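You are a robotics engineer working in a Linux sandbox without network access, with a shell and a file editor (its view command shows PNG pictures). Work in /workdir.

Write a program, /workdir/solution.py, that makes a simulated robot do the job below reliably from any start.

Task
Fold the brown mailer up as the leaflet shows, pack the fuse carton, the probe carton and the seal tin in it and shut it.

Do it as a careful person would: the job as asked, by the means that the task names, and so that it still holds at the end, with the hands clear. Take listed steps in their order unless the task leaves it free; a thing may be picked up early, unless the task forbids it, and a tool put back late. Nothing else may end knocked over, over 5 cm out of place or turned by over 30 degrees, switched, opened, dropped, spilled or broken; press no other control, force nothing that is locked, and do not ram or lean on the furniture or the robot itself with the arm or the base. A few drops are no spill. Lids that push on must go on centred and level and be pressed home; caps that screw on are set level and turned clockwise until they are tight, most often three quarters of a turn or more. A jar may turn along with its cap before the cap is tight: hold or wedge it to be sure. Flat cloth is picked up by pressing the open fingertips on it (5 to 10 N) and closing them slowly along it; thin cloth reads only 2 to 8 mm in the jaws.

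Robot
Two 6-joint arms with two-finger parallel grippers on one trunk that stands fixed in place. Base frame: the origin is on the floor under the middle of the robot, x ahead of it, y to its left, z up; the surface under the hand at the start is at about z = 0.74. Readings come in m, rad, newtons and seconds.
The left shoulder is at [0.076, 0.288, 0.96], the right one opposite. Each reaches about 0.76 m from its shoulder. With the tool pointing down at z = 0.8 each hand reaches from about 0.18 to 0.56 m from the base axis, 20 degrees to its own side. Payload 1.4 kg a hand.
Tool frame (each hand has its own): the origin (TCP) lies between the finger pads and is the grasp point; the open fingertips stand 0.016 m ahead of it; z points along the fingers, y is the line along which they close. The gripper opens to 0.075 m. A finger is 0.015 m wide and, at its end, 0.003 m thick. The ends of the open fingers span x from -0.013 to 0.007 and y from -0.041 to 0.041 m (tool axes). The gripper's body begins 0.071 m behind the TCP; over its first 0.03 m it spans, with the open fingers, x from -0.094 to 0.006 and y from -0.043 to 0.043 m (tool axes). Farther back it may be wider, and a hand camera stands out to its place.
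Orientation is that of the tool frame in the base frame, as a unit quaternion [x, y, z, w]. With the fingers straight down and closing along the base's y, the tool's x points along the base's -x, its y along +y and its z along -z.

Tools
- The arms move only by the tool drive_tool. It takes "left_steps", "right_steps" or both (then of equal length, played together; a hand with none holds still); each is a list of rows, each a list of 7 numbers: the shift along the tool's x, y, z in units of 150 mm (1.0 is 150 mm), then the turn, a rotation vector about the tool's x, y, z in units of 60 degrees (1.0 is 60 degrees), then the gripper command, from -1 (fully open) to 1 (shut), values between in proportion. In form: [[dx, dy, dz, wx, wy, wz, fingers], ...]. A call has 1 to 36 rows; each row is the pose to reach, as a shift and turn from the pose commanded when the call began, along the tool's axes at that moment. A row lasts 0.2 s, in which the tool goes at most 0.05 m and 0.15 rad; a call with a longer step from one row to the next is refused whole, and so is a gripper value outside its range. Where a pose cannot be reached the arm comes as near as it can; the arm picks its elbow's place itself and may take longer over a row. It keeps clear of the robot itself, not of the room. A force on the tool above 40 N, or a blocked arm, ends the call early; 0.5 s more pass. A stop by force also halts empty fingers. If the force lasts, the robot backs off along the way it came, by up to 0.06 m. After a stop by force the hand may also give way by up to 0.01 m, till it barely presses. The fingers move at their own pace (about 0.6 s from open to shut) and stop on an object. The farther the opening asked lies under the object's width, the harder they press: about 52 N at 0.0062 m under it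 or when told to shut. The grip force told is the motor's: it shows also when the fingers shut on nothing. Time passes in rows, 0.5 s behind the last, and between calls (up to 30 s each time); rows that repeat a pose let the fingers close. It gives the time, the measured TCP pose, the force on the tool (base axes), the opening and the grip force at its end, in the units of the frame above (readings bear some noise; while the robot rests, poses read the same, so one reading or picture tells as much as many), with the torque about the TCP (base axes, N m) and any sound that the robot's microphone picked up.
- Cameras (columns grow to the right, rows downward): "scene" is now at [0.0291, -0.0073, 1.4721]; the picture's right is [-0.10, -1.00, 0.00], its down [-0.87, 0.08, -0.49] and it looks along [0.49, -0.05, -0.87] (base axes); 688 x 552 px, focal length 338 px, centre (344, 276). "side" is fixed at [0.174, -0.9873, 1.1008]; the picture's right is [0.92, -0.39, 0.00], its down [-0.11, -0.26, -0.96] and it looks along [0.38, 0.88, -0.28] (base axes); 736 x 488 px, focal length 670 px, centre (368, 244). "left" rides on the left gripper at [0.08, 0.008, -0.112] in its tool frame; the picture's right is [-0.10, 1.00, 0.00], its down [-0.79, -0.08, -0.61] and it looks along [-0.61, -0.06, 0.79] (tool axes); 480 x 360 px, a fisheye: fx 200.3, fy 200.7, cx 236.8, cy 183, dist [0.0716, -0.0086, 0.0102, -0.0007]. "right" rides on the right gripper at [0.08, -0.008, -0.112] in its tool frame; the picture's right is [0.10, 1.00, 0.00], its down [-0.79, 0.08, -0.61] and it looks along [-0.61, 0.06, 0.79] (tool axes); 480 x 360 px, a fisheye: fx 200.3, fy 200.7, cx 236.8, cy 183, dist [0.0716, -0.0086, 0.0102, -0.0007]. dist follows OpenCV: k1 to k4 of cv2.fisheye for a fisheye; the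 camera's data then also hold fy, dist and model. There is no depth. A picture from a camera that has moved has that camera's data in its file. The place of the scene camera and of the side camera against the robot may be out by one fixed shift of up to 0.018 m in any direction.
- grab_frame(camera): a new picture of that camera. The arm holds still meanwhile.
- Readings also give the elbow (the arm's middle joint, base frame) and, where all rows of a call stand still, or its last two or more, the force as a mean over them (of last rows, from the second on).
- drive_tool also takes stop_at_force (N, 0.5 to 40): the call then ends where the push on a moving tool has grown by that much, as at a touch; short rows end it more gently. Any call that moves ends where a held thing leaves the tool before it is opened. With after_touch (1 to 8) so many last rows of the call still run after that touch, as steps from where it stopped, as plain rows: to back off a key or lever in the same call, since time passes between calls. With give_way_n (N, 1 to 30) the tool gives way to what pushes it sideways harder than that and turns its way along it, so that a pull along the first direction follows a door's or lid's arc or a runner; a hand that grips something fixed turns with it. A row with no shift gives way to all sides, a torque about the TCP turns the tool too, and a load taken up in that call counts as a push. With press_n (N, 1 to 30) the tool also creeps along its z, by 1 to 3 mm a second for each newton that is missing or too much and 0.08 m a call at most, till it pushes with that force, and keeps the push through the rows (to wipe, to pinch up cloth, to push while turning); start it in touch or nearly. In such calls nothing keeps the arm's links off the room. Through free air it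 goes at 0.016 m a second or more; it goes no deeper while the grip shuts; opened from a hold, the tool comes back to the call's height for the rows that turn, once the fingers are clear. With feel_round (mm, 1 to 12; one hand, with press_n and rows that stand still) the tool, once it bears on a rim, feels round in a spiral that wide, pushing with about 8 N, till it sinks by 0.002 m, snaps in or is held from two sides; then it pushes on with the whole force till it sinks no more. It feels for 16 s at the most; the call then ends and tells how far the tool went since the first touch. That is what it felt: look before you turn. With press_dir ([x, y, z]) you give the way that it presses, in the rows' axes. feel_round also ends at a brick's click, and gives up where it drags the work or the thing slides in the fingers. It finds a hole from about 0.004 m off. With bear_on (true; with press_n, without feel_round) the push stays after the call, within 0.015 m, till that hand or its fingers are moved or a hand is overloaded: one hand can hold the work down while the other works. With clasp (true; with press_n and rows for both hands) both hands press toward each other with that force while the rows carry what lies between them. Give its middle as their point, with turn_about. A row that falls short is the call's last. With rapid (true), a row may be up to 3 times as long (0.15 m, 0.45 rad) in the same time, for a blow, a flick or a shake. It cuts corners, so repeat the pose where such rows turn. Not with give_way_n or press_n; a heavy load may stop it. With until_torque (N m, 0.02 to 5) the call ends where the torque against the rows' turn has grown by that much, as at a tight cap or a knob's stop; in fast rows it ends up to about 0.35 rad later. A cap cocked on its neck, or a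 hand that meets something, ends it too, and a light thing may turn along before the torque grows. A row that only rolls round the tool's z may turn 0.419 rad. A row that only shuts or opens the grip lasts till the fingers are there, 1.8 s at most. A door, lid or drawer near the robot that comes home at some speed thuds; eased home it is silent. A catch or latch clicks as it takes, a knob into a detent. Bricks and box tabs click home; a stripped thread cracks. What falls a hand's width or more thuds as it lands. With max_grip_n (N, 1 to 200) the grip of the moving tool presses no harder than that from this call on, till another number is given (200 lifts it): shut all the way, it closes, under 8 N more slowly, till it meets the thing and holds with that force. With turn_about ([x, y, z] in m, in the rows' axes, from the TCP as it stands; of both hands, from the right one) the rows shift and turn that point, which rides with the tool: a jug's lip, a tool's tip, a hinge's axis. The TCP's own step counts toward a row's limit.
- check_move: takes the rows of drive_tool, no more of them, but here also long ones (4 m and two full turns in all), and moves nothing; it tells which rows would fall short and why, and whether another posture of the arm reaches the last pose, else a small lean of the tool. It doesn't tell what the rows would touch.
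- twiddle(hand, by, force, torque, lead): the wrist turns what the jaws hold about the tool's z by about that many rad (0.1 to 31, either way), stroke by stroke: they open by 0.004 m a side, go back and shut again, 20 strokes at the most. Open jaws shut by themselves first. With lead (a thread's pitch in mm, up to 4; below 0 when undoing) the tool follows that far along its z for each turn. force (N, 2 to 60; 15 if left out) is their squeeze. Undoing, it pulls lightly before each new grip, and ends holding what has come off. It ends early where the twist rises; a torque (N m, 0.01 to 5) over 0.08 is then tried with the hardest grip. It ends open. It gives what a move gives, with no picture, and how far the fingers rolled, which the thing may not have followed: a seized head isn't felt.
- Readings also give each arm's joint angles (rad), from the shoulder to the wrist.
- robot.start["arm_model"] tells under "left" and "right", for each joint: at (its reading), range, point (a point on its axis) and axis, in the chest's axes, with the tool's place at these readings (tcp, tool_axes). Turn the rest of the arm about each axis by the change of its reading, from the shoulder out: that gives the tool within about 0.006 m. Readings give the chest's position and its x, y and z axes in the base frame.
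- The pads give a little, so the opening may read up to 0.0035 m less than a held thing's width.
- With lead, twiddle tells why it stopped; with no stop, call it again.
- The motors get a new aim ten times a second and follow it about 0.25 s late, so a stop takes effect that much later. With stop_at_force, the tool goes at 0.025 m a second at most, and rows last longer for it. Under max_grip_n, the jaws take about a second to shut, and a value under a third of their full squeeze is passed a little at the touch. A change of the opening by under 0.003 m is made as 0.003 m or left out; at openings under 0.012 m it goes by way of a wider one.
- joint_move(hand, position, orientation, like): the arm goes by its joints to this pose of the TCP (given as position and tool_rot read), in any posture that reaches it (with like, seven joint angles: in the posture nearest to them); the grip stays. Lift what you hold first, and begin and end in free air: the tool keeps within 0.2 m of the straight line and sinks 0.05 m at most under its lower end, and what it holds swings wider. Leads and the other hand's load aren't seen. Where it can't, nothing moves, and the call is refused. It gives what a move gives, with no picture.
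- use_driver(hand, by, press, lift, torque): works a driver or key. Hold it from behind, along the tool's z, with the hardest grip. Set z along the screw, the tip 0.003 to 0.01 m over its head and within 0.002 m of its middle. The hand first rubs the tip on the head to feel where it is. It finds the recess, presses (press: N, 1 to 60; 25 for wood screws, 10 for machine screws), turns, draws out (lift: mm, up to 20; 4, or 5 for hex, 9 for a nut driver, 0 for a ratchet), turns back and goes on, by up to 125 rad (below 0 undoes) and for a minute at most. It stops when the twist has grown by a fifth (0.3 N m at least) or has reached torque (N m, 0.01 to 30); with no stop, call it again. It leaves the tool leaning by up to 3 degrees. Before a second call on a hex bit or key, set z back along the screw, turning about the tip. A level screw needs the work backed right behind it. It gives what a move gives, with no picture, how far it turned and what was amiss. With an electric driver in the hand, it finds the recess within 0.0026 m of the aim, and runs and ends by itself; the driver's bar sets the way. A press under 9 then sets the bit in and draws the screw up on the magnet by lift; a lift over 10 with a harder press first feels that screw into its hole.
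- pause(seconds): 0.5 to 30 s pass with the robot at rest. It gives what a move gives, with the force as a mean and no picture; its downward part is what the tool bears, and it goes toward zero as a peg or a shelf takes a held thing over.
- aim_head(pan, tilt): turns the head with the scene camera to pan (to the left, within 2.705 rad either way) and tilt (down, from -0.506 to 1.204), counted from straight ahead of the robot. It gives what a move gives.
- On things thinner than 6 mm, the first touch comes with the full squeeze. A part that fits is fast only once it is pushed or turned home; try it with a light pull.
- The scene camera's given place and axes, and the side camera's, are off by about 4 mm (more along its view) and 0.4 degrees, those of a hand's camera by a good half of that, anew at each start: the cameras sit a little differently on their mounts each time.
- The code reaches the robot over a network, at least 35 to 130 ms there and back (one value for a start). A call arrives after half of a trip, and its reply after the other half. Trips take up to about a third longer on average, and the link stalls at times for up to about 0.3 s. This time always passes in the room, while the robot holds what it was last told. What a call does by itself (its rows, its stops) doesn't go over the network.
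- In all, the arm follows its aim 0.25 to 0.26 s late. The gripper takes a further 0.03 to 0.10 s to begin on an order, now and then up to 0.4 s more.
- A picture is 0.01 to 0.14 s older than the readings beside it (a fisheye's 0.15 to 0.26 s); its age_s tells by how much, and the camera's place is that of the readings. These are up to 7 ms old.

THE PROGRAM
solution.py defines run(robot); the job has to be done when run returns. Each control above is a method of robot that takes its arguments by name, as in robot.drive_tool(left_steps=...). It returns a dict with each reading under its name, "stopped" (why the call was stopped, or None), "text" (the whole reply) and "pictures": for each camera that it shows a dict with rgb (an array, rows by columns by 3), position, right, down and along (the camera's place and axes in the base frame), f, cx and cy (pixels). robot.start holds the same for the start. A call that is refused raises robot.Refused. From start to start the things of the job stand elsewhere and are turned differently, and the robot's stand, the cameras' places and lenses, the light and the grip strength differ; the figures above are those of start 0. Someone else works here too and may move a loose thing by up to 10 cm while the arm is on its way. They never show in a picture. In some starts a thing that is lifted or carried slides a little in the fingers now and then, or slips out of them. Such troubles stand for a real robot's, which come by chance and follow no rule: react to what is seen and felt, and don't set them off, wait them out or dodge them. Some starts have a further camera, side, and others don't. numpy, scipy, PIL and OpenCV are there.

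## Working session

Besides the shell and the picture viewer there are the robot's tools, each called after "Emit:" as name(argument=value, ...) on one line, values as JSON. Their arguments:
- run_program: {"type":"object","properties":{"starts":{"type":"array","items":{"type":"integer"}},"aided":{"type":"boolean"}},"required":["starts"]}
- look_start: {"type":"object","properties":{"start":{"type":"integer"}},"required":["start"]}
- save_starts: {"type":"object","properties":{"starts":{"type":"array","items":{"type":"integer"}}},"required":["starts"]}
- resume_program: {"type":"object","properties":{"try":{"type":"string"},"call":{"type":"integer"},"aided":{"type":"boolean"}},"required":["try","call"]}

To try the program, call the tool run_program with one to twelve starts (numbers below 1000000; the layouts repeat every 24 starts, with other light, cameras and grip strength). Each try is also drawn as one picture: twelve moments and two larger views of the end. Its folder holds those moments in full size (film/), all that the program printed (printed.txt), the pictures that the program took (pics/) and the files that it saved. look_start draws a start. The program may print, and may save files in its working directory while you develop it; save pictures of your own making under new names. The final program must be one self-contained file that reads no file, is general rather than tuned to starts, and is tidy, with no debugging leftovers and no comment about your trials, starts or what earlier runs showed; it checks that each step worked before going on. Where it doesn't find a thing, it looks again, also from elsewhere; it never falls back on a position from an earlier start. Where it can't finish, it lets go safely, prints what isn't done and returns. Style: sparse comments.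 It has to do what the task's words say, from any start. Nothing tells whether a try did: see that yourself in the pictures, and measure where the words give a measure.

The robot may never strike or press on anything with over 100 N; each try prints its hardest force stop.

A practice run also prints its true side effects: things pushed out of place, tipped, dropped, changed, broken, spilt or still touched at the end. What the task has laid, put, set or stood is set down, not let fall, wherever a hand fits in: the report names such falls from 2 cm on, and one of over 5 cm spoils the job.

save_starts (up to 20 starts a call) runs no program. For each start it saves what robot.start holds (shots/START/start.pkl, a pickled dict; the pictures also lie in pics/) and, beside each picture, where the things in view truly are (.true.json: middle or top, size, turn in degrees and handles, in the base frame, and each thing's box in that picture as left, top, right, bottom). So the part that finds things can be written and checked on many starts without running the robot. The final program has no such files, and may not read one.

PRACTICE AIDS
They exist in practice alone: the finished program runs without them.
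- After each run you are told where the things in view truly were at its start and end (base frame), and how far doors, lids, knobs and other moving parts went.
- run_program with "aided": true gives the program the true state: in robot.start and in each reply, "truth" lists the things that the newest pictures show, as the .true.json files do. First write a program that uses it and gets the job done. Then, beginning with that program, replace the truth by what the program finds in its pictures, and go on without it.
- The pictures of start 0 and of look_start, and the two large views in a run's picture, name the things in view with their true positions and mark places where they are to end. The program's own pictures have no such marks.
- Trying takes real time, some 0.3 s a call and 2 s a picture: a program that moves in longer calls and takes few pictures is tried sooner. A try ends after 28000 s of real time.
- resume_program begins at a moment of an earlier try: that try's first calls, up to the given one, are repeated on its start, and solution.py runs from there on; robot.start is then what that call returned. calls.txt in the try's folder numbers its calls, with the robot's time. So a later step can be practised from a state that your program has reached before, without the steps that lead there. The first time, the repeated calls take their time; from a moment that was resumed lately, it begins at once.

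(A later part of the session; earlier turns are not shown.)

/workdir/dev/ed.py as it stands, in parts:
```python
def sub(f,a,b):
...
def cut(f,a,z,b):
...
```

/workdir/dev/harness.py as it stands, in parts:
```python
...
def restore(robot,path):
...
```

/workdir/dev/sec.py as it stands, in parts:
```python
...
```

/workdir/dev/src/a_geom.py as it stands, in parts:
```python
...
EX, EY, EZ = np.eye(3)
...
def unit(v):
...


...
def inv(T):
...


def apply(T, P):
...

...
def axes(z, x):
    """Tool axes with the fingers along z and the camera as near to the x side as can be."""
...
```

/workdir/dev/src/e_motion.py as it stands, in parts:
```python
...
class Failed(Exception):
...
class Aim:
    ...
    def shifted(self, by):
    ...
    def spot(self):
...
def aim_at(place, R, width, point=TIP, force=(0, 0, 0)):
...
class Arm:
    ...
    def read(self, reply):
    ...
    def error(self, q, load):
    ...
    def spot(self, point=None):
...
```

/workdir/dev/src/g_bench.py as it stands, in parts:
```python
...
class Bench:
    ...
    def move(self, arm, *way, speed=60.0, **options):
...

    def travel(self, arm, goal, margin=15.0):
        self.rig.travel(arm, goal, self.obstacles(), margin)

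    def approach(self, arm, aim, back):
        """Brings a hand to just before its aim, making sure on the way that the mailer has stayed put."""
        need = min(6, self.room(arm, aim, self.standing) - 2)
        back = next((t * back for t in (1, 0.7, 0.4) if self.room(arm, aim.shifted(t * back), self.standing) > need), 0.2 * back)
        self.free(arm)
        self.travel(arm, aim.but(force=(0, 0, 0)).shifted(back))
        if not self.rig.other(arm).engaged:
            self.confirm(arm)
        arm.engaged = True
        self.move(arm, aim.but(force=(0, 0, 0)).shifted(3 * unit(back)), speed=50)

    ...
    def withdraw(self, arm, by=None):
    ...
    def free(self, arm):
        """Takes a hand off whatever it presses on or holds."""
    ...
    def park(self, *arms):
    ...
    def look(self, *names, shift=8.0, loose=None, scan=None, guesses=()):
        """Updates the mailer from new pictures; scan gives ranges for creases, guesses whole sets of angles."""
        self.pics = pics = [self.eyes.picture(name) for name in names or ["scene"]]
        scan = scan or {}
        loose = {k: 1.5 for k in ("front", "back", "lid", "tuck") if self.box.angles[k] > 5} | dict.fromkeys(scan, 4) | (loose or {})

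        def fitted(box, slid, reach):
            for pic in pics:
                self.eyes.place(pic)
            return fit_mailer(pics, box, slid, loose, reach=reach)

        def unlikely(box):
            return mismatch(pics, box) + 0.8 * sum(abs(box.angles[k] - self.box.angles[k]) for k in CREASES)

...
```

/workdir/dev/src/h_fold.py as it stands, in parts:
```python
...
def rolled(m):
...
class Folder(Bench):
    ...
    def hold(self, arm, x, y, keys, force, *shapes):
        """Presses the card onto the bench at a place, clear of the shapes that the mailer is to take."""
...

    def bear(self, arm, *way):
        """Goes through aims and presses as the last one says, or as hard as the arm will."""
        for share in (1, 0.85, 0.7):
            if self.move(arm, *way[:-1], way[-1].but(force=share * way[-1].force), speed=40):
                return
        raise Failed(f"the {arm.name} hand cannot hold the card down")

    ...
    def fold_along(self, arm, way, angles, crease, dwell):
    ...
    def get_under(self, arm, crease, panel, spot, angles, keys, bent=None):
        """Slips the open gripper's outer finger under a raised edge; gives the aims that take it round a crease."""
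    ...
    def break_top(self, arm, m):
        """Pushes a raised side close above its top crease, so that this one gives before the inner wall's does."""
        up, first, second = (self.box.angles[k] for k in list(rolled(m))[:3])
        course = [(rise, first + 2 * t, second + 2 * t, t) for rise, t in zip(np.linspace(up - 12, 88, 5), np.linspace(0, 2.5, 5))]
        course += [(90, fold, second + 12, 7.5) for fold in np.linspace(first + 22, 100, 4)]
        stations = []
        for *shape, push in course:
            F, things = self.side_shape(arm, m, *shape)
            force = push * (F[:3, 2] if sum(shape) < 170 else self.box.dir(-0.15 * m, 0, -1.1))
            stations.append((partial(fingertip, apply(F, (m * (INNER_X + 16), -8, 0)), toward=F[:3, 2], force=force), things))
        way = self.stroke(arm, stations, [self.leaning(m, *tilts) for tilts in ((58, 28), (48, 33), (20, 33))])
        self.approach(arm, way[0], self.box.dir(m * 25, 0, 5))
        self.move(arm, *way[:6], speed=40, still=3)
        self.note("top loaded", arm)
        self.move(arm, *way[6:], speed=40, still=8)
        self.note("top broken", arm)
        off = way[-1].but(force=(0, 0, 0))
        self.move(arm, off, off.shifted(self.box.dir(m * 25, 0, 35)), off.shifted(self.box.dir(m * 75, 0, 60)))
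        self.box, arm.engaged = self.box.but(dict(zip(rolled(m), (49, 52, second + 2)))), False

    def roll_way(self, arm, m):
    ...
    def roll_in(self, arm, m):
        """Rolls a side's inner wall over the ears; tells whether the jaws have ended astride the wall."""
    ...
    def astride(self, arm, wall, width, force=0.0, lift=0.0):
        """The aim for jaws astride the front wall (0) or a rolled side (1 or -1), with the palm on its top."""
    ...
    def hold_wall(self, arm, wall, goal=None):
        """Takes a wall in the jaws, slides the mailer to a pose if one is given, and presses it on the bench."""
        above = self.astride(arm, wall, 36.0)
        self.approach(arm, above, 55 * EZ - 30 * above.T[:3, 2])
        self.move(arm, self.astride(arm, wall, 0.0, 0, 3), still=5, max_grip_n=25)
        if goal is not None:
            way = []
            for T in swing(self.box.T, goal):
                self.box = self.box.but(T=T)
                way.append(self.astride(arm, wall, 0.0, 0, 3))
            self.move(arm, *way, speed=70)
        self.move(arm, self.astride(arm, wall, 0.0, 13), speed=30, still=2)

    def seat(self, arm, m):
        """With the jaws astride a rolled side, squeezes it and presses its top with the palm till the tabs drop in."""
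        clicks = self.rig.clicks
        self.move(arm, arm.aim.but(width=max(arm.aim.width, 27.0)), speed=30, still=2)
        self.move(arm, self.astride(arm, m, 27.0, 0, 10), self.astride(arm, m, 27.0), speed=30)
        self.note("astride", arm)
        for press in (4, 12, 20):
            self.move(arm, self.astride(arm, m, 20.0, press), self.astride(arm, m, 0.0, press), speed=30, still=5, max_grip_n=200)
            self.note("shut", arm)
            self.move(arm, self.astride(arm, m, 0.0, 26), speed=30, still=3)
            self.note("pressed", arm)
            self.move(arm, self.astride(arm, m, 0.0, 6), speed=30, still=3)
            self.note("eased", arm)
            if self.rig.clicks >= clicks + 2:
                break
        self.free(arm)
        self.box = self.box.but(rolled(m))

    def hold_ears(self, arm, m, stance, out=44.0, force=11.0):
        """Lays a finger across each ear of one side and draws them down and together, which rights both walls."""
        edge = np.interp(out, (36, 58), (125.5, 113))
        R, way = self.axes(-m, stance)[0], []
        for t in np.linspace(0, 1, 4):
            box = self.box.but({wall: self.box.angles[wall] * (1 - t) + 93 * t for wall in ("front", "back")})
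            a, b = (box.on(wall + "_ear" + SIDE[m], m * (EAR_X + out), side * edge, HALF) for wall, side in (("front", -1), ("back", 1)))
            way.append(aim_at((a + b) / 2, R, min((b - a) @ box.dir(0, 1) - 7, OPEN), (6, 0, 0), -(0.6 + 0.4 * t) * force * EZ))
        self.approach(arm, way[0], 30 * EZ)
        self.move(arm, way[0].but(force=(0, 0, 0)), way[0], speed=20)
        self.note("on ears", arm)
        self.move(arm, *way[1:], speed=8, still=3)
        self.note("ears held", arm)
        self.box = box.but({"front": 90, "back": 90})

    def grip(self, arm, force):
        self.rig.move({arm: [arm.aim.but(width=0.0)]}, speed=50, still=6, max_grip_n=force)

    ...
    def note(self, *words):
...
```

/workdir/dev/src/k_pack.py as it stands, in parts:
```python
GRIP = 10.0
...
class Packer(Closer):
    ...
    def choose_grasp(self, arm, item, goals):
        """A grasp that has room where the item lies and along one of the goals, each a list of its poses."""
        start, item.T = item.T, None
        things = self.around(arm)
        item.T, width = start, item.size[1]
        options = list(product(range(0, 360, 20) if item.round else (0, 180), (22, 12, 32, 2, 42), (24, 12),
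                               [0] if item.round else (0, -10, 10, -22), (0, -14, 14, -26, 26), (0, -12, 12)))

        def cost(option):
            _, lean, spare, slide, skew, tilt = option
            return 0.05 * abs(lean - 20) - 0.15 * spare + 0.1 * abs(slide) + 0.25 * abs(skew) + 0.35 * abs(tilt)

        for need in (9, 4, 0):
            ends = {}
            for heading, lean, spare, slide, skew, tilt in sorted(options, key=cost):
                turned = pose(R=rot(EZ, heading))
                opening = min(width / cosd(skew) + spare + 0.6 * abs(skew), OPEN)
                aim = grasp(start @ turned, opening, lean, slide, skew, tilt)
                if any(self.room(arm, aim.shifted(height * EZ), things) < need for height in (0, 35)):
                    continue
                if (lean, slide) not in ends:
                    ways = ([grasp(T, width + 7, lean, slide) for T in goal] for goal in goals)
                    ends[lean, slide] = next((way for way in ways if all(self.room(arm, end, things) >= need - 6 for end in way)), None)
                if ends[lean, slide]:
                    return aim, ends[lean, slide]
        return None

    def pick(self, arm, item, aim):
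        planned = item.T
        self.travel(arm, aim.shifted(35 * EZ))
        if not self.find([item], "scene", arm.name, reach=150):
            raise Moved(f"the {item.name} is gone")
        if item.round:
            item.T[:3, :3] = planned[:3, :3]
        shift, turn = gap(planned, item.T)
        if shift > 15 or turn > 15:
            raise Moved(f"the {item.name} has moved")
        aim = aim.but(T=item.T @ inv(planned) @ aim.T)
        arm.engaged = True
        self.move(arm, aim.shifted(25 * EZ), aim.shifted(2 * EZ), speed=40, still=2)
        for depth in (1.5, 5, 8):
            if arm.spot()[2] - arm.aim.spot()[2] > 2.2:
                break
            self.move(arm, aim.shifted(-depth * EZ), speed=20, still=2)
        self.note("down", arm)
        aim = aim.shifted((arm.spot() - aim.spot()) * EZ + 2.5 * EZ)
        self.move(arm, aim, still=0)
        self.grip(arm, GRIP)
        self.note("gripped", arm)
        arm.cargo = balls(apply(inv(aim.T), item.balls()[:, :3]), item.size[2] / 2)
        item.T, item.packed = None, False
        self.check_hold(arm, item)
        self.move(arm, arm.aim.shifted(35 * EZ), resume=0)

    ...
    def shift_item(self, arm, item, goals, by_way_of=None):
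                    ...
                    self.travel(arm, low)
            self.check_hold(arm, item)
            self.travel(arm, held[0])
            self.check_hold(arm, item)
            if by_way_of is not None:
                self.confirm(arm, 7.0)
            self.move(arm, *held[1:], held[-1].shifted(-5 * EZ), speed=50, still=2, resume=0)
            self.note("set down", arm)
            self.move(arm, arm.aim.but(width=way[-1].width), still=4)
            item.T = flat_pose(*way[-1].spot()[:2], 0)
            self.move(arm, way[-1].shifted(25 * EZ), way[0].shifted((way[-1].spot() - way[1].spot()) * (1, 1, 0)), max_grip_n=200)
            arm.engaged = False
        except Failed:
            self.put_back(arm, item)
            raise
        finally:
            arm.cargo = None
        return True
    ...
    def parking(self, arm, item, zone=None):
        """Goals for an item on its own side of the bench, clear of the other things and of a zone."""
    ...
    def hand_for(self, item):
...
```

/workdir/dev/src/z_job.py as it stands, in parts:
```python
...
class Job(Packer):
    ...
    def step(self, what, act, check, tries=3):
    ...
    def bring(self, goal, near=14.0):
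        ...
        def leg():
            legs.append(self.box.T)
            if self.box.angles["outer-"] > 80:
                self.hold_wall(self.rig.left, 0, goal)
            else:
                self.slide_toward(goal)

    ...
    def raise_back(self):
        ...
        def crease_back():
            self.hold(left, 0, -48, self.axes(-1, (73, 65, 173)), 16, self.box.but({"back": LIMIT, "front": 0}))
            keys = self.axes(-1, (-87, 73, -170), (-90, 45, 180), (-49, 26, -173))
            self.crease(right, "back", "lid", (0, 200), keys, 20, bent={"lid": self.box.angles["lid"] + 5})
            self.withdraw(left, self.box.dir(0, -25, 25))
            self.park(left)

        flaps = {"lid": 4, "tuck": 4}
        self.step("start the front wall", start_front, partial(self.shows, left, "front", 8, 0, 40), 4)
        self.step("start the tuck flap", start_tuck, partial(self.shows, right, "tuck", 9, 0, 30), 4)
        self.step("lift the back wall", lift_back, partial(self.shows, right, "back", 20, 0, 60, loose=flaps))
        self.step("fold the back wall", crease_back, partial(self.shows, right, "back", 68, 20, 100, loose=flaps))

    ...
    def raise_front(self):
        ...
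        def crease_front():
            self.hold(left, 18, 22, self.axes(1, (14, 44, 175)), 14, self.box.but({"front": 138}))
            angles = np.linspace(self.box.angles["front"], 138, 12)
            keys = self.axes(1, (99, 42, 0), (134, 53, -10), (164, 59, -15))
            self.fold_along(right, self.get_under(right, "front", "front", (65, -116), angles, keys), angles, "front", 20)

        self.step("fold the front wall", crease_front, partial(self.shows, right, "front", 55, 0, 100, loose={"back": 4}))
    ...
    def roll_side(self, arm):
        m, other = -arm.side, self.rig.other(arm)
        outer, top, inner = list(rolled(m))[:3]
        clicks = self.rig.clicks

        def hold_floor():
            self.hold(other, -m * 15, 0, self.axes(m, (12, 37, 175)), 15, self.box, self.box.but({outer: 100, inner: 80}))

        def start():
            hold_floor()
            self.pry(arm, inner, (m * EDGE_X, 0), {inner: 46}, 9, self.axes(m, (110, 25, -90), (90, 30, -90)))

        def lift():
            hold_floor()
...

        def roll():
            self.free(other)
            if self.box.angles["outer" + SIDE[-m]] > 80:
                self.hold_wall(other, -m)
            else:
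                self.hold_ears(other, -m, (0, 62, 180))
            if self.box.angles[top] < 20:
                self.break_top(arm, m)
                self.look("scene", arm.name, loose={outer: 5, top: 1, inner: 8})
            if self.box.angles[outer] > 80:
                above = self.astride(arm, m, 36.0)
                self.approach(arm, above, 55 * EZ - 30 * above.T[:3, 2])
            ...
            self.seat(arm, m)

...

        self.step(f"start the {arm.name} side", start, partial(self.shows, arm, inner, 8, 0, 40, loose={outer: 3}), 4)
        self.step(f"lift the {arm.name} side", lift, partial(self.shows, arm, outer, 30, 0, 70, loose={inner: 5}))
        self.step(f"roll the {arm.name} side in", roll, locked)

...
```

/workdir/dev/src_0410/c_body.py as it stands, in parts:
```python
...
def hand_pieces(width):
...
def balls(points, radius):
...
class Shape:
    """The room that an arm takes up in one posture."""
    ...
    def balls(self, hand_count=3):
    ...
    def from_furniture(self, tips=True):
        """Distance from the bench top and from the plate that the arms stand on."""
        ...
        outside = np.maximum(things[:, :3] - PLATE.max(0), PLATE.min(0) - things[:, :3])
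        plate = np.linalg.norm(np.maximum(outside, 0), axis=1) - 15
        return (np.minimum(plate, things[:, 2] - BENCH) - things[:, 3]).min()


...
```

```bash
cd /tmp; cat > /tmp/b.py <<'E'
import os;os.chdir('/tmp')
exec(open('/workdir/dev/harness.py').read())
print=builtins.print
class R:
    start={};Refused=Exception
for run,k in(('052_start13',2),('052_start15',1)):
    j=restore(R(),run+'/cp_1');item=j.items[k];arm=j.hand_for(item)
    aim,way=j.choose_grasp(arm,item,j.parking(arm,item))
    print(np.degrees(arm.offset).round(1))
    for h in (0,35):
        q=arm.chain.ik(aim.shifted(h*EZ).T);q=q-arm.error(q,0);S=Shape(arm.chain,q,aim.width)
        print(h,np.degrees(q).round(),'furn',S.from_furniture(False).round())
        for i,p in enumerate(hand_pieces(aim.width)): P=apply(S.T,p);print('   piece',i,P[P[:,0].argmin()].round())
E
python3 b.py; sed -n 1,61p /workdir/dev/src/f_eyes.py
```

```text
[-1.2 -0.  -0.1 -0.2  0.1  0.1]
0 [ 14.  10. 152.  21.  65. -65.] furn 11.0
   piece 0 [ 166. -246.  830.]
   piece 1 [ 249. -231.  741.]
   piece 2 [ 185. -254.  838.]
   piece 3 [ 188. -360.  828.]
35 [ 14.   1. 149.  33.  65. -65.] furn 11.0
   piece 0 [ 166. -245.  865.]
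   piece 1 [ 250. -230.  776.]
   piece 2 [ 185. -254.  873.]
   piece 3 [ 188. -360.  863.]
[-0.5 -0.4 -0.2 -0.9 -0.2  2.1]
0 [ 17.  20. 139.  25.  78. -21.] furn 2.0
   piece 0 [256. 254. 741.]
   piece 1 [207. 191. 834.]
   piece 2 [219. 207. 844.]
   piece 3 [157. 289. 871.]
35 [ 17.  13. 137.  34.  78. -21.] furn 9.0
   piece 0 [257. 254. 775.]
   piece 1 [208. 191. 869.]
   piece 2 [220. 207. 879.]
   piece 3 [158. 289. 905.]


class Eyes:
    """Takes pictures, and learns from them how far the joints' readings and the cameras' places are off."""

    def __init__(self, rig):
        self.rig = rig
        arm = np.r_[np.radians([1.2, 1.0, 1.2, 2.5, 2.5, 3.0]), 2.5, 2.5, 2.5, 0.004, 0.004, 0.004]
        self.errors = np.zeros(30)
        self.cov = np.diag(np.r_[arm, arm, 10, 10, 10, 0.007, 0.007, 0.007] ** 2)

    def picture(self, name, data=None):
        pic = Picture(name, data or self.rig.robot.grab_frame(camera=name)["pictures"][name])
        pic.given = pic.T.copy()
        self.place(pic)
        for arm in self.rig.arms.values():
            pieces = arm.shape().pieces()
            pic.hide(pieces[:3] if arm.name == name else pieces, 3 if name in (arm.name, "scene") else 5)
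        pic.hide([PLATE], 3)
        return pic

    def place(self, pic):
        pic.gain = np.zeros((6, 30))
        if pic.name == "scene":
            R = pic.given[:3, :3]
            pic.T = pose(pic.given[:3, 3] + self.errors[24:27], R @ expm(self.errors[27:]))
            pic.gain[:, 24:] = block_diag(np.eye(3), R)
            pic.spread = np.diag(vec(0.3, 0.3, 0.3, 0.0004, 0.0004, 0.0004) ** 2)
            return
        arm, k = self.rig.arms[pic.name], 12 * HANDS.index(pic.name)
        q = arm.chain.ik(pic.given @ inv(arm.mount))
        q = arm.read_q if q is None else q
        T, J = arm.chain.jacobian(q + arm.error(q, arm.load()), arm.mount[:3, 3])
        pic.T = T @ arm.mount @ pose(self.errors[k + 6:k + 9], expm(self.errors[k + 9:k + 12]))
        pic.gain[:, k:k + 12] = np.hstack([J, block_diag(pic.T[:3, :3], pic.T[:3, :3])])

    def learn(self, pics, box, shift=15.0):
        """Fits the flat blank in pictures taken at one moment and refines the calibration by it."""
        A = np.vstack([pic.gain for pic in pics])
        S = A @ self.cov @ A.T + 2 * block_diag(*[pic.spread for pic in pics])
        wide = np.sqrt(S.diagonal().reshape(-1, 6)[:, 3:].max()) > 0.02
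        fitted = fit_mailer(pics, box, shift, reach=(25, 20, 14, 10, 7, 5, 3, 3, 2)[0 if wide else 3:], spread=S)
        good = [pic for pic in pics if pic.match > 0.8]
        if len(good) < len(pics):
            for pic in good:
                self.place(pic)
            return self.learn(good, box, shift) if good else None
        K = self.cov @ A.T @ np.linalg.inv(S)
        self.errors = self.errors + K @ fitted.camera_shift
        self.cov = self.cov - K @ (S - fitted.camera_cov) @ K.T
        for k, arm in enumerate(self.rig.arms.values()):
            before = arm.T
            arm.offset = self.errors[12 * k:12 * k + 6]
            arm.aim = arm.aim.but(T=arm.T @ inv(before) @ arm.aim.T)
        return fitted

    def doubt(self, arm, q):
        """How far off the fingertips may be in this posture, in mm."""
        k = 12 * HANDS.index(arm.name)
        J = arm.chain.jacobian(q, TIP)[1][:3]
        return np.sqrt(np.trace(J @ self.cov[k:k + 6, k:k + 6] @ J.T))
```

```bash
cd /workdir; python3 dev/sec.py 052_start18 'DONE 8' 45 | cut -c1-200 | grep -v "fit m.*-8[0-9].0 $"; for s in 8 20 9; do python3 dev/sec.py 052_start$s 'DONE 8' 28 | grep "pry"| cut -c1-200; done
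```

```text
== DONE 8 the left ears real 822
[364] pry in r at [239 -3 0] off [3 -3 0] push [-5 1 -4] w 46.4 | box [452, 10, 741] -89.0 t0 o/t/i ././. ears 86,83 f/b 63,73
[366] pry up r at [227 -3 47] off [7 -0 -1] push [-5 -1 -1] w 46.4 | box [452, 10, 741] -89.0 t0 o/t/i 5/15/15 ears 86,83 f/b 63,73
[370] -- start the right side
[372] fit m=1.00 s=1.00 n=411 [441.9 8.1 740. ] -89.6 | true [452, 10, 741] -89.0 inner+=-1~1(-1) outer+=1~0(0)
[377] pry in r at [238 -2 0] off [2 -2 -1] push [-4 0 -3] w 46.4 | box [452, 10, 741] -89.0 t0 o/t/i ././-1 ears 86,83 f/b 63,73
[379] pry up r at [224 -2 48] off [7 -0 -1] push [-5 -0 -2 ] w 46.4 | box [452, 10, 741] -89.0 t0 o/t/i 4/17/15 ears 86,83 f/b 63,73
[383] -- start the right side
[385] fit m=1.00 s=1.00 n=413 [441.7 8.2 740. ] -89.6 | true [452, 10, 741] -89.0 inner+=-0~1(-1) outer+=1~0(0)
[390] pry in r at [238 -3 1] off [2 -3 -1] push [-4 0 -3] w 46.4 | box [452, 10, 741] -89.0 t0 o/t/i ./2/-1 ears 86,83 f/b 63,73
[392] pry up r at [224 -3 48] off [6 -0 -1] push [-5 -0 -2] w 46.4 | box [452, 10, 741] -89.0 t0 o/t/i 3/20/15 ears 86,83 f/b 63,73
[396] -- start the right side
[398] fit m=1.00 s=1.00 n=409 [441.8 7.8 740. ] -89.6 | true [452, 10, 741] -89.0 inner+=3~1(-0) outer+=1~0(0)
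[403] pry in r at [237 -8 0] off [1 -8 -5] push [-4 0 -1] w 46.4 | box [452, 10, 741] -89.0 t0 o/t/i ./4/. ears 86,83 f/b 63,73
[405] pry up r at [222 -7 44] off [5 1 -0] push [-4 -0 -1] w 46.4 | box [452, 10, 741] -89.0 t0 o/t/i 3/23/14 ears 86,83 f/b 63,73
[409] -- start the right side
[411] fit m=1.00 s=1.00 n=407 [441.9 8. 739.9] -89.7 | true [452, 10, 741] -89.0 inner+=5~1(-0) outer+=1~0(0)
== FAILED the right side Failed('could not start the right side')
 File "/workdir/dev/src/z_job.py", line 34, in step
 raise Failed(f"could not {what}")


[339] pry in r at [239 -5 -0] off [3 -5 -0] push [-5 0 -3] w 43.7 | box [434, 3, 741] -89.0 t0 o/t/i ././. ears 84,80 f/b 64,75
[341] pry up r at [227 -5 46] off [7 -0 -2] push [-5 -0 -1] w 43.7 | box [434, 3, 741] -89.0 t0 o/t/i 5/15/15 ears 84,80 f/b 64,75
[352] pry in r at [238 -6 -0] off [2 -6 -2] push [-5 0 -2] w 43.7 | box [434, 3, 741] -89.0 t0 o/t/i ././-1 ears 84,80 f/b 64,75
[354] pry up r at [223 -7 48] off [5 -0 -1] push [-4 -0 -1] w 43.7 | box [434, 3, 741] -89.0 t0 o/t/i 2/22/16 ears 84,80 f/b 64,75
[365] pry in r at [237 -12 -0] off [1 -12 -10] push [-4 -0 0] w 43.7 | box [434, 3, 741] -89.0 t0 o/t/i ./5/1 ears 84,80 f/b 64,75
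[367] pry up r at [220 -11 41] off [3 0 -1] push [-4 -0 -2] w 43.7 | box [434, 3, 741] -89.0 t0 o/t/i ./28/17 ears 84,80 f/b 64,75
[303] pry in r at [237 -3 0] off [1 -3 0] push [-4 0 -4] w 46.5 | box [445, 2, 741] -89.0 t0 o/t/i ././. ears 83,82 f/b 64,74
[305] pry up r at [223 -3 47] off [6 -0 -1] push [-5 -0 -2 ] w 44.2 | box [445, 2, 741] -89.0 t0 o/t/i 2/19/16 ears 83,82 f/b 64,74
[316] pry in r at [236 -11 0] off [0 -11 -8] push [-4 -0 0] w 44.2 | box [445, 2, 741] -89.0 t0 o/t/i ./4/2 ears 83,82 f/b 64,74
[318] pry up r at [219 -10 42] off [3 0 -1] push [-4 -1 -1] w 44.2 | box [445, 2, 741] -89.0 t0 o/t/i 1/26/18 ears 83,82 f/b 64,74
[353] pry in r at [240 -5 -0] off [3 -5 -1] push [-5 0 -3] w 46.4 | box [445, 8, 741] -89.0 t0 o/t/i ././. ears 85,81 f/b 65,74
[355] pry up r at [227 -4 45] off [7 0 -1] push [-5 -1 -1] w 46.4 | box [445, 8, 741] -89.0 t0 o/t/i 4/15/15 ears 85,81 f/b 65,74
[366] pry in r at [237 -6 -1] off [1 -6 -1] push [-4 0 -3] w 46.4 | box [445, 8, 741] -89.0 t0 o/t/i ././-1 ears 85,81 f/b 65,74
[368] pry up r at [223 -5 47] off [5 0 -1] push [-4 -1 -1] w 46.4 | box [445, 8, 741] -89.0 t0 o/t/i 4/18/15 ears 85,81 f/b 65,74
[379] pry in r at [236 -8 -1] off [0 -8 -5] push [-4 -0 -1 ] w 46.4 | box [445, 8, 741] -89.0 t0 o/t/i ./3/. ears 85,81 f/b 65,74
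[381] pry up r at [221 -7 43] off [4 0 -1 ] push [-4 -1 -1] w 46.4 | box [445, 8, 741] -89.0 t0 o/t/i 2/22/16 ears 85,81 f/b 65,74
[392] pry in r at [235 -12 -0 ] off [-0 -12 -9] push [-4 -0 0] w 46.4 | box [445, 8, 741] -89.0 t0 o/t/i ./6/2 ears 85,81 f/b 65,74
[394] pry up r at [218 -10 41] off [2 1 0] push [-4 -1 -2 ] w 46.4 | box [445, 8, 741] -89.0 t0 o/t/i 2/25/17 ears 85,81 f/b 65,74
```

```bash
cd /workdir; python3 - <<'E'
import re,glob,collections
C=collections.defaultdict(list)
for f in sorted(glob.glob('runs/052_*/out.txt')+glob.glob('runs/049_*/out.txt')):
    c=collections.Counter(m for m in re.findall(r'\] -- (.*)',open(f).read()) if not m.startswith('slide'))
    for k,v in c.items(): C[k].append(v)
for k,v in C.items(): print(k,v)
E
grep -h "pry up" -A1 runs/052_*/out.txt | grep "box" | grep -v "outer\|inner\|top" | sed 's/.*\] -\?[0-9.]* [0-9]* //' | tr '\n' ';'; grep -h "fit.* front=[0-9]*~[0-9]*([0-9]*)$\|fit.* tuck=[0-9]*~[0-9]*([0-9]*)$" runs/052_*/out.txt | sed 's/.*\] -\?[0-9.]* //' | grep -v "=[4-9][0-9]" | tr '\n' ';' | cut -c1-900
```

```text
set the fuse carton aside [1, 1, 1, 1, 1, 5, 1, 1, 2, 1, 1, 1, 1]
set the probe carton aside [1, 1, 1, 1, 1, 1, 1, 1, 1, 1, 1, 1, 1, 1]
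move the mailer [3, 6, 10, 7, 10, 8, 3, 10, 24, 14, 5, 3, 12, 9, 3, 15, 4, 11]
start the front wall [2, 1, 4, 2, 2, 1, 1, 2, 2, 2, 2, 2, 2, 2, 2, 2]
start the tuck flap [2, 2, 2, 2, 2, 2, 2, 2, 2, 2, 2, 2, 2, 2, 2]
lift the back wall [1, 1, 1, 1, 1, 1, 1, 1, 1, 1, 1, 1, 1, 1, 1]
fold the back wall [1, 1, 1, 1, 1, 1, 1, 1, 1, 1, 1, 1, 1, 1, 1]
turn the mailer [1, 1, 1, 1, 1, 1, 1, 1, 1, 1, 1, 1, 1, 1, 1]
fold the front wall [1, 3, 1, 1, 3, 1, 1, 1, 1, 1, 1, 1, 1, 1, 1]
fold the right front ear [1, 1, 1, 2, 2, 1, 1, 1, 1, 1, 1, 1, 1]
fold the right back ear [1, 1, 1, 1, 1, 1, 1, 1, 1, 1, 1, 1, 1]
fold the left front ear [1, 1, 1, 1, 1, 1, 1, 1, 1, 1, 1, 1, 1]
fold the left back ear [1, 1, 1, 1, 1, 1, 1, 1, 1, 1, 1, 1, 1]
start the right side [2, 3, 2, 3, 4, 4, 2, 2, 2, 2, 2, 3, 4]
lift the right side [1, 1, 1, 1, 1, 1, 1, 1, 1, 1, 1, 1]
roll the right side in [1, 1, 1, 2, 3, 1, 3, 3, 1, 3, 1, 3]
start the left side [2, 2, 2, 2, 3, 2, 2]
lift the left side [1, 1, 1, 1, 1, 1, 1]
roll the left side in [1, 1, 1, 3, 1, 1, 1]
pack the probe carton [1, 1, 1, 1, 1, 1]
pack the fuse carton [1, 1, 5, 2, 1, 1]
pack the seal tin [1, 1, 1, 5, 1]
fold the right wing [1, 1, 1, 1]
fold the left wing [1, 1, 1, 1]
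fold the tuck flap [1, 1, 1, 1]
tuck the flap in [1, 1, 1, 1]
press the lid shut [1, 1, 1, 1]
set the seal tin aside [1, 1, 1, 1, 1, 5, 1, 1, 1, 1, 1, 1]
front=11;tuck=11;tuck=48;front=8;front=43;tuck=7;tuck=45;front=5;front=44;tuck=5;tuck=45;front=10;front=46;tuck=10;tuck=44;front=6;front=44;tuck=6;tuck=44;front=8;front=43;tuck=7;tuck=47;front=8;front=45;tuck=7;tuck=46;front=4;front=46;tuck=5;tuck=47;front=11;front=43;tuck=10;tuck=45;front=9;front=50;tuck=8;tuck=46;front=9~1(11);tuck=7~1(11);tuck=17~1(21);front=7~1(8);front=16~1(18);tuck=5~1(7);tuck=16~1(19);front=4~1(5);front=16~1(18);tuck=2~1(5);tuck=14~1(18);front=8~1(10);front=17~1(20);tuck=8~1(10);tuck=16~1(19);tuck=16~1(19);front=4~1(6);front=15~1(18);tuck=4~1(6);tuck=16~1(18);front=6~1(8);front=16~1(18);tuck=4~1(7);tuck=17~1(20);front=6~2(8);front=17~1(19);tuck=5~1(7);tuck=17~1(20);front=3~1(4);front=17~1(20);tuck=2~1(5);tuck=16~1(20);front=8~1(11);front=15~1(18);tuck=8~1(10);tuck=16~1(19);front=7~1(9);front=19~1(22);tuck=3~1(8);tuck=14~1(20);
```

```bash
cd /workdir/dev; cp -r src src_0720; cat ed.py; cat > /tmp/e1.py <<'E'
exec(open('/workdir/dev/ed.py').read())
sub('c_body.py','plate = np.linalg.norm(np.maximum(outside, 0), axis=1) - 15','plate = np.linalg.norm(np.maximum(outside, 0), axis=1) - 30')
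sub('g_bench.py','''    def travel(self, arm, goal, margin=15.0):
        self.rig''','''    def arrive(self, arm, *way, within=12.0, **options):
        """Moves a hand and makes sure that it has ended at its aim."""
        self.move(arm, *way, **options)
        if np.linalg.norm(arm.spot(way[-1].point) - way[-1].spot()) > within:
            raise Failed(f"the {arm.name} hand is off its place")

    def travel(self, arm, goal, margin=15.0):
        self.rig''')
sub('g_bench.py','self.move(arm, aim.but(force=(0, 0, 0)).shifted(3 * unit(back)), speed=50)','self.arrive(arm, aim.but(force=(0, 0, 0)).shifted(3 * unit(back)), speed=50, within=16)')
sub('g_bench.py','''        loose = {k: 1.5 for k in ("front", "back", "lid", "tuck") if self.box.angles[k] > 5} | dict.fromkeys(scan, 4) | (loose or {})
''','''        springy = ["lid", "tuck"] + ["front", "back"] * (self.box.angles["inner-"] < 90)
        loose = {k: 1.5 for k in springy if self.box.angles[k] > 5} | dict.fromkeys(scan, 4) | (loose or {})
''')
cut('h_fold.py','    def hold_ears(','    def grip(','''    def ear_way(self, m, force):
        """Aims with which a finger lies across each ear of one side and draws them down and together."""
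        def across(box, out):
            edge = np.interp(out, (0, 36, 58), (128, 125.5, 113))
            a, b = (box.on(wall + "_ear" + SIDE[m], m * (EAR_X + out), s * edge, HALF) for wall, s in (("front", -1), ("back", 1)))
            return (a + b) / 2, (b - a) @ box.dir(0, 1) - 7

        out = next((out for out in range(36, 48) if across(self.box, out)[1] < OPEN), 48)
        R, way = self.axes(-m, (0, 66, 180))[0], []
        for t in np.linspace(0, 1, 4):
            walls = {wall: self.box.angles[wall] * (1 - t) + (112 - 0.37 * out) * t for wall in ("front", "back")}
            place, width = across(self.box.but(walls), out)
            way.append(aim_at(place, R, min(width, OPEN), (6, 0, 0), -(0.7 + 0.3 * t) * force * EZ))
        return way

    def hold_ears(self, arm, m):
        """Rights the front and back walls by their ears on one side, and keeps them so."""
        for force in (16, 18):
            if arm.engaged:
                self.withdraw(arm, 35 * EZ)
                self.box = self.box.but({"front": 75, "back": 80})
                self.look("scene", arm.name, loose={"front": 8, "back": 8})
            way = self.ear_way(m, force)
            self.approach(arm, way[0], 30 * EZ)
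            self.arrive(arm, way[0].but(force=-4 * EZ), speed=20)
            self.bear(arm, *way, speed=8, still=3)
            self.note("ears held", arm)
            self.box = self.box.but({"front": 87, "back": 87})
            angles = self.look("scene", arm.name, loose={"front": 5, "back": 5}).angles
            if min(angles["front"], angles["back"]) > 87:
                break

''')
sub('h_fold.py','''    def bear(self, arm, *way):
        """Goes through aims and presses as the last one says, or as hard as the arm will."""
        for share in (1, 0.85, 0.7):
            if self.move(arm, *way[:-1], way[-1].but(force=share * way[-1].force), speed=40):
                return
''','''    def bear(self, arm, *way, speed=40, still=1):
        """Goes through aims and presses as they say, or as hard as the arm will."""
        for share in (1, 0.85, 0.7):
            if self.move(arm, *[aim.but(force=share * aim.force) for aim in way], speed=speed, still=still):
                return
            way = way[-1:]
''')
sub('h_fold.py','''        self.note("top broken", arm)
        off = way[-1].but(force=(0, 0, 0))
''','''        self.note("top broken", arm)
        gave, off = arm.spot()[2] < way[-1].spot()[2] + 2, way[-1].but(force=(0, 0, 0))
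''')
sub('h_fold.py','''(49, 52, second + 2)))), False
''','''(49, 53 if gave else 38, second + 2)))), False
        if not gave:
            raise Failed("the wall's top crease did not give")
''')
sub('h_fold.py','''        self.move(arm, self.astride(arm, wall, 0.0, 0, 3), still=5, max_grip_n=25)
''','''        self.arrive(arm, self.astride(arm, wall, 0.0, 0, 3), still=5, max_grip_n=25, within=16)
''')
sub('h_fold.py','''        self.move(arm, self.astride(arm, m, 27.0, 0, 10), self.astride(arm, m, 27.0), speed=30)
''','''        self.arrive(arm, self.astride(arm, m, 27.0, 0, 10), self.astride(arm, m, 27.0), speed=30, within=16)
''')
sub('h_fold.py','''            self.move(arm, self.astride(arm, m, 20.0, press), self.astride(arm, m, 0.0, press), speed=30, still=5, max_grip_n=200)
            self.note("shut", arm)
''','''            self.arrive(arm, self.astride(arm, m, 20.0, press), self.astride(arm, m, 0.0, press), speed=30, still=5, max_grip_n=200)
            self.note("shut", arm)
            if not 5 < arm.width < 14:
                raise Failed("the wall is not in the jaws")
''')
sub('h_fold.py','''        self.free(arm)
        self.box = self.box.but(rolled(m))
''','''        self.free(arm)
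''')
sub('z_job.py','''            if self.box.angles["outer-"] > 80:
                self.hold_wall(self.rig.left, 0, goal)
''','''            if self.box.angles["outer+"] > 80:
                self.hold_wall(self.rig.left if self.box.angles["outer-"] > 80 else self.rig.right, 0, goal)
''')
sub('z_job.py','left, "front", 8, 0, 40), 4)','left, "front", 11, 0, 40), 4)')
sub('z_job.py','right, "tuck", 9, 0, 30), 4)','right, "tuck", 11, 0, 30), 4)')
sub('z_job.py','''            self.hold(left, 18, 22, self.axes(1, (14, 44, 175)), 14, self.box.but({"front": 138}))
            angles = np.linspace(self.box.angles["front"], 138, 12)
            keys = self.axes(1, (99, 42, 0), (134, 53, -10), (164, 59, -15))
            self.fold_along(right, self.get_under(right, "front", "front", (65, -116), angles, keys), angles, "front", 20)
''','''            self.hold(left, 0, 26, self.axes(1, (16, 31, 167)), 14, *[self.box.but({"front": a}) for a in (105, 120, 138)])
            angles = np.linspace(self.box.angles["front"], 138, 12)
            keys = self.axes(1, (97, 35, -37), (130, 65, -46), (169, 69, 36))
            self.fold_along(right, self.get_under(right, "front", "front", (69, -116), angles, keys), angles, "front", 20)
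''')
sub('z_job.py','''        clicks = self.rig.clicks

        def hold_floor''','''        clicks, reach = self.rig.clicks, count(57, 4)

        def hold_floor''')
sub('z_job.py','{inner: 46}, 9,','{inner: next(reach)}, 9,')
cut('z_job.py','        def roll():','        self.step(f"start the {arm.name} side"','''        def seen(*cameras):
            guesses = [{outer: a} for a in range(25, 76, 5)]
            if self.box.angles[top] > 45:
                guesses = [{outer: 88, top: 72, inner: 105}] + [{outer: a, top: 53, inner: b} for a in (42, 50, 58) for b in (22, 42, 62)]
            return self.look("scene", *cameras, guesses=guesses, loose={outer: 5, inner: 8, "front": 4, "back": 4})

        def roll():
            self.free(other)
            if self.box.angles["outer" + SIDE[-m]] > 80:
                self.hold_wall(other, -m)
            else:
                self.hold_ears(other, -m)
            if self.box.angles[top] < 45:
                self.break_top(arm, m)
            else:
                self.travel(arm, aim_at(self.box.at(m * 230, -20, 150), *self.axes(-m, (10, 40, 190)), OPEN))
            if seen(arm.name).angles[outer] > 80:
                above = self.astride(arm, m, 36.0)
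                self.approach(arm, above, 55 * EZ - 30 * above.T[:3, 2])
            elif not self.roll_in(arm, m):
                raise Failed("the wall stuck")
            self.seat(arm, m)

        def locked():
            self.park()
            if self.rig.clicks >= clicks + 2:
                self.box = self.box.but(rolled(m) | {"front": 88, "back": 88})
                return self.look()
            if self.box.angles["outer" + SIDE[-m]] < 80:
                self.box = self.box.but({"front": 78, "back": 82})
            seen()
            return False

''')
sub('z_job.py','self.step(f"roll the {arm.name} side in", roll, locked)','self.step(f"roll the {arm.name} side in", roll, locked, 4)')
sub('k_pack.py','''        for need in (9, 4, 0):
''','''        for need in (9, 4, 0, -5):
''')
sub('k_pack.py','things) < need for height in (0, 35))','things) < max(need, 0) for height in (0, 35))')
cut('k_pack.py','        self.move(arm, aim.shifted(25 * EZ), aim.shifted(2 * EZ)','        self.grip(arm, GRIP)','''        self.arrive(arm, aim.shifted(30 * EZ), aim.shifted(20 * EZ), speed=40, still=2)
        lag = arm.spot() - arm.aim.spot()
        for depth in (-2, 1.5, 5, 8):
            self.move(arm, aim.shifted(-lag - depth * EZ), speed=30, still=2)
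            held_up = (arm.spot() - arm.aim.spot() - lag)[2]
            if held_up > 2.2:
                break
        self.note("down", arm)
        self.move(arm, arm.aim.shifted((held_up + 2.5) * EZ), still=0)
''')
sub('k_pack.py','arm.cargo = balls(apply(inv(aim.T), item','arm.cargo = balls(apply(inv(arm.T), item')
sub('k_pack.py','''            self.move(arm, arm.aim.but(width=way[-1].width), still=4)
''','''            eased = arm.aim.shifted((arm.spot() - arm.aim.spot()) * 0.8 * EZ)
            self.move(arm, eased, eased.but(width=way[-1].width), still=4)
''')
E
python3 /tmp/e1.py; grep -n "import" src/a_geom.py; cat src/j_close.py
```

```text
def sub(f,a,b):
    p=f if '/' in f else '/workdir/dev/src/'+f;s=open(p).read();assert s.count(a)==1,(f,a,s.count(a));open(p,'w').write(s.replace(a,b))
def cut(f,a,z,b):
    p=f if '/' in f else '/workdir/dev/src/'+f;s=open(p).read();assert s.count(a)==1,(f,a,s.count(a));i=s.index(a);j=s.index(z,i) if z else len(s);open(p,'w').write(s[:i]+b+s[j:])
1:import re
2:from functools import cache, partial
3:from heapq import heappop, heappush
4:from itertools import permutations, product
5:from math import hypot
7:import cv2
8:import numpy as np
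9:from scipy.linalg import block_diag
10:from scipy.spatial import ConvexHull
11:from scipy.spatial.distance import cdist
12:from scipy.spatial.transform import Rotation


class Closer(Folder):
    """The ways of folding the lid's flaps and shutting it."""

    def fold_wing(self, arm, m, keys):
        """Folds a wing nearly onto the lid, so that it springs back to a right angle."""
        wing, angles = "wing" + SIDE[m], np.linspace(self.box.angles["wing" + SIDE[m]] - 10, 163, 14)
        stations = []
        for a in angles:
            box = self.box.but({wing: a, "lid": self.box.angles["lid"] + np.interp(a, (0, 25, 90, 150), (0, 10, 3, -3))})
            F, force = box.frames()[wing], self.resistance(box, wing, wing, (m * 132, 190))
            stations.append((partial(fingertip, apply(F, (m * 132, 190, 0)), toward=F[:3, 2], force=force),
                             self.around(arm, box, touched=[wing])))
        way = self.stroke(arm, stations, keys)
        self.approach(arm, way[0], 30 * unit(unit(way[0].spot() - way[1].spot()) - way[0].T[:3, 2]))
        self.move(arm, *way[:4], speed=50)
        self.note("wing broken", arm)
        self.move(arm, *way[4:8], speed=50)
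        self.note("wing square", arm)
        self.move(arm, *way[8:], way[-1].but(force=1.2 * way[-1].force), speed=50)
        self.rig.take(self.robot.pause(seconds=8.0))
        self.note("wing creased", arm)
        back = [aim.but(force=aim.force * max(a - 95, 0) / 70) for aim, a in zip(way, angles) if a > 65]
        self.move(arm, *back[::-1], speed=80)
        self.box = self.box.but({wing: 93})
        self.withdraw(arm)

    def fold_tuck(self, arm, keys):
        """Presses the tuck flap's edge toward the lid's crease, which folds the flap and leaves the lid standing."""
        x, start, stations = -arm.side * 25, self.box.angles["tuck"], []
        for a in np.linspace(start, 106, 10):
            box = self.box.but({"tuck": a})
            place = box.on("tuck", x, TUCK_END - 1)
            force = min(4.5, 2 + (a - start) / 6) * unit(box.on("lid", x, LID_Y) - place)
            stations.append((partial(fingertip, place, toward=-EZ, force=force), self.around(arm, box, touched=["tuck"])))
        way = self.stroke(arm, stations, keys, freedom=(1, 0.2, 0.2))
        self.approach(arm, way[0], 25 * EZ)
        self.move(arm, *way[:4], speed=40)
        self.note("tuck bent", arm)
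        self.move(arm, *way[4:], speed=40, still=5)
        self.note("tuck creased", arm)
        self.move(arm, *[aim.but(force=aim.force * share) for aim, share in zip(way[:4:-1], (1, 0.6, 0.3, 0, 0))], speed=50)
        self.box = self.box.but({"tuck": 60})
        self.withdraw(arm, 45 * EZ)

    def lower_lid(self, arm, keys, end, force=0.0):
        """Presses on the corner between lid and tuck flap, steeply enough that the mailer doesn't slide."""
        x, start, stations = -arm.side * 15, self.box.angles["lid"], []
        for a in np.linspace(start, end, 10):
            box = self.box.but({"lid": a})
            place = box.on("lid", x, TUCK_Y) + 9 * max(cosd(a + box.angles["tuck"]), 0) * EZ
            lean = np.interp(a, (20, 70), (15, 0))
            push = min(6, (90 + 8 * min(a - start, 20)) / (120 * sind(a + lean)))
            stations.append((partial(fingertip, place, toward=-EZ, force=push * box.dir(0, -sind(lean), -cosd(lean))),
                             self.around(arm, box, touched=offspring("lid"))))
        way = self.stroke(arm, stations, keys, freedom=(1, 0.3, 0.3))
        self.approach(arm, way[0], 25 * EZ)
        self.move(arm, *way[:4], speed=40)
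        self.note("lid going", arm)
        self.move(arm, *way[4:], way[-1].but(force=way[-1].force - force * EZ), speed=40, still=5)
        self.note("lid down", arm)
        self.box = self.box.but({"lid": 0.6 * end})
        self.move(arm, *[aim.but(force=(0, 0, 0)) for aim in way[:3:-1]], speed=50)
        self.withdraw(arm, 40 * EZ)

    def back_up(self, arm, keys):
        """Lays the fingers against the back wall, just under the lid's crease."""
        place, forward = self.box.at(-arm.side * 8, FLOOR_Y + 3, WALL - 6), self.box.dir(0, -1)
        aim, = self.stroke(arm, [(lambda R: fingertip(place, R, forward), self.around(arm, touched=["back", "lid"]))], keys)
        self.approach(arm, aim, 30 * unit(-forward - aim.T[:3, 2]))
        self.move(arm, aim, speed=30)

    def tuck_in(self, arm):
        """With the jaws astride the lid's edge, one finger pushes the tuck flap in and the other takes the lid down."""
        lid, tuck = self.box.angles["lid"], self.box.angles["tuck"]
        course = [(lid, tuck - 12)] + [(lid + min(1, 2 * t) * (48 - lid), tuck + t * (113 - tuck)) for t in np.linspace(0, 1, 6)]
        course += [(a, 113) for a in (53, 58, 63, 68)]
        stations, backward = [], self.box.dir(0, 1)
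        for a, b in course:
            box = self.box.but({"lid": a, "tuck": b})
            normal, place = box.frames()["tuck"][:3, 2], box.on("tuck", 0, TUCK_Y + 33)
            force = (0.1 * max(b - tuck, 0) + 1.0 * (b > tuck)) * normal + 0.09 * max(a - 48, 0) * box.frames()["lid"][:3, 2]
            stations.append((partial(finger, place, inward=backward, width=41.0, toward=-EZ, force=force),
                             self.around(arm, box, touched=["tuck", "lid"])))
        keys = [axes(self.box.dir(0.36 * arm.side, slope, -1), self.box.dir(-arm.side, 0)) for slope in (0.4, 0.45, 0.67)]
        way = self.stroke(arm, stations, keys, want=3, freedom=(0.5, 0.2, 0.1))
        self.approach(arm, way[0], 25 * EZ)
        backer = self.rig.other(arm)
        braces = [backer.aim.but(force=-0.7 * aim.force * (1, 1, 0)) for aim in way]
        for part, tag in ((slice(0, 4), "tuck going"), (slice(4, 7), "tuck square"), (slice(7, 9), "tuck at wall"), (slice(9, 11), "tuck in")):
            self.rig.move({arm: way[part], backer: braces[part]}, speed=30, still=2)
            self.note(tag, arm)
        off = way[-1].but(force=(0, 0, 0))
        self.rig.move({arm: [off.but(width=60.0), off.shifted(self.box.dir(0, -10, 55)).but(width=60.0)], backer: braces[:1] * 2}, speed=40)
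        self.box, arm.engaged = self.box.but({"lid": 67, "tuck": 101}), False

    def press_shut(self, arm, keys, force):
        x, stations = -arm.side * 15, []
        for a in np.linspace(self.box.angles["lid"] - 5, 90, 5):
            box = self.box.but({"lid": a, "tuck": 90 + 0.5 * (90 - a)})
            stations.append((partial(fingertip, box.on("lid", x, TUCK_Y - 18), toward=-EZ, force=-2 * EZ),
                             self.around(arm, box, touched=offspring("lid") + ["front"])))
        way = self.stroke(arm, stations, keys)
        self.approach(arm, way[0], 30 * EZ)
        self.move(arm, *way, speed=30)
        self.note("lid low", arm)
        self.move(arm, way[-1].but(force=-force * EZ), speed=30, still=10)
        self.note("lid pressed", arm)
        self.box = box
        self.withdraw(arm, 45 * EZ)
```

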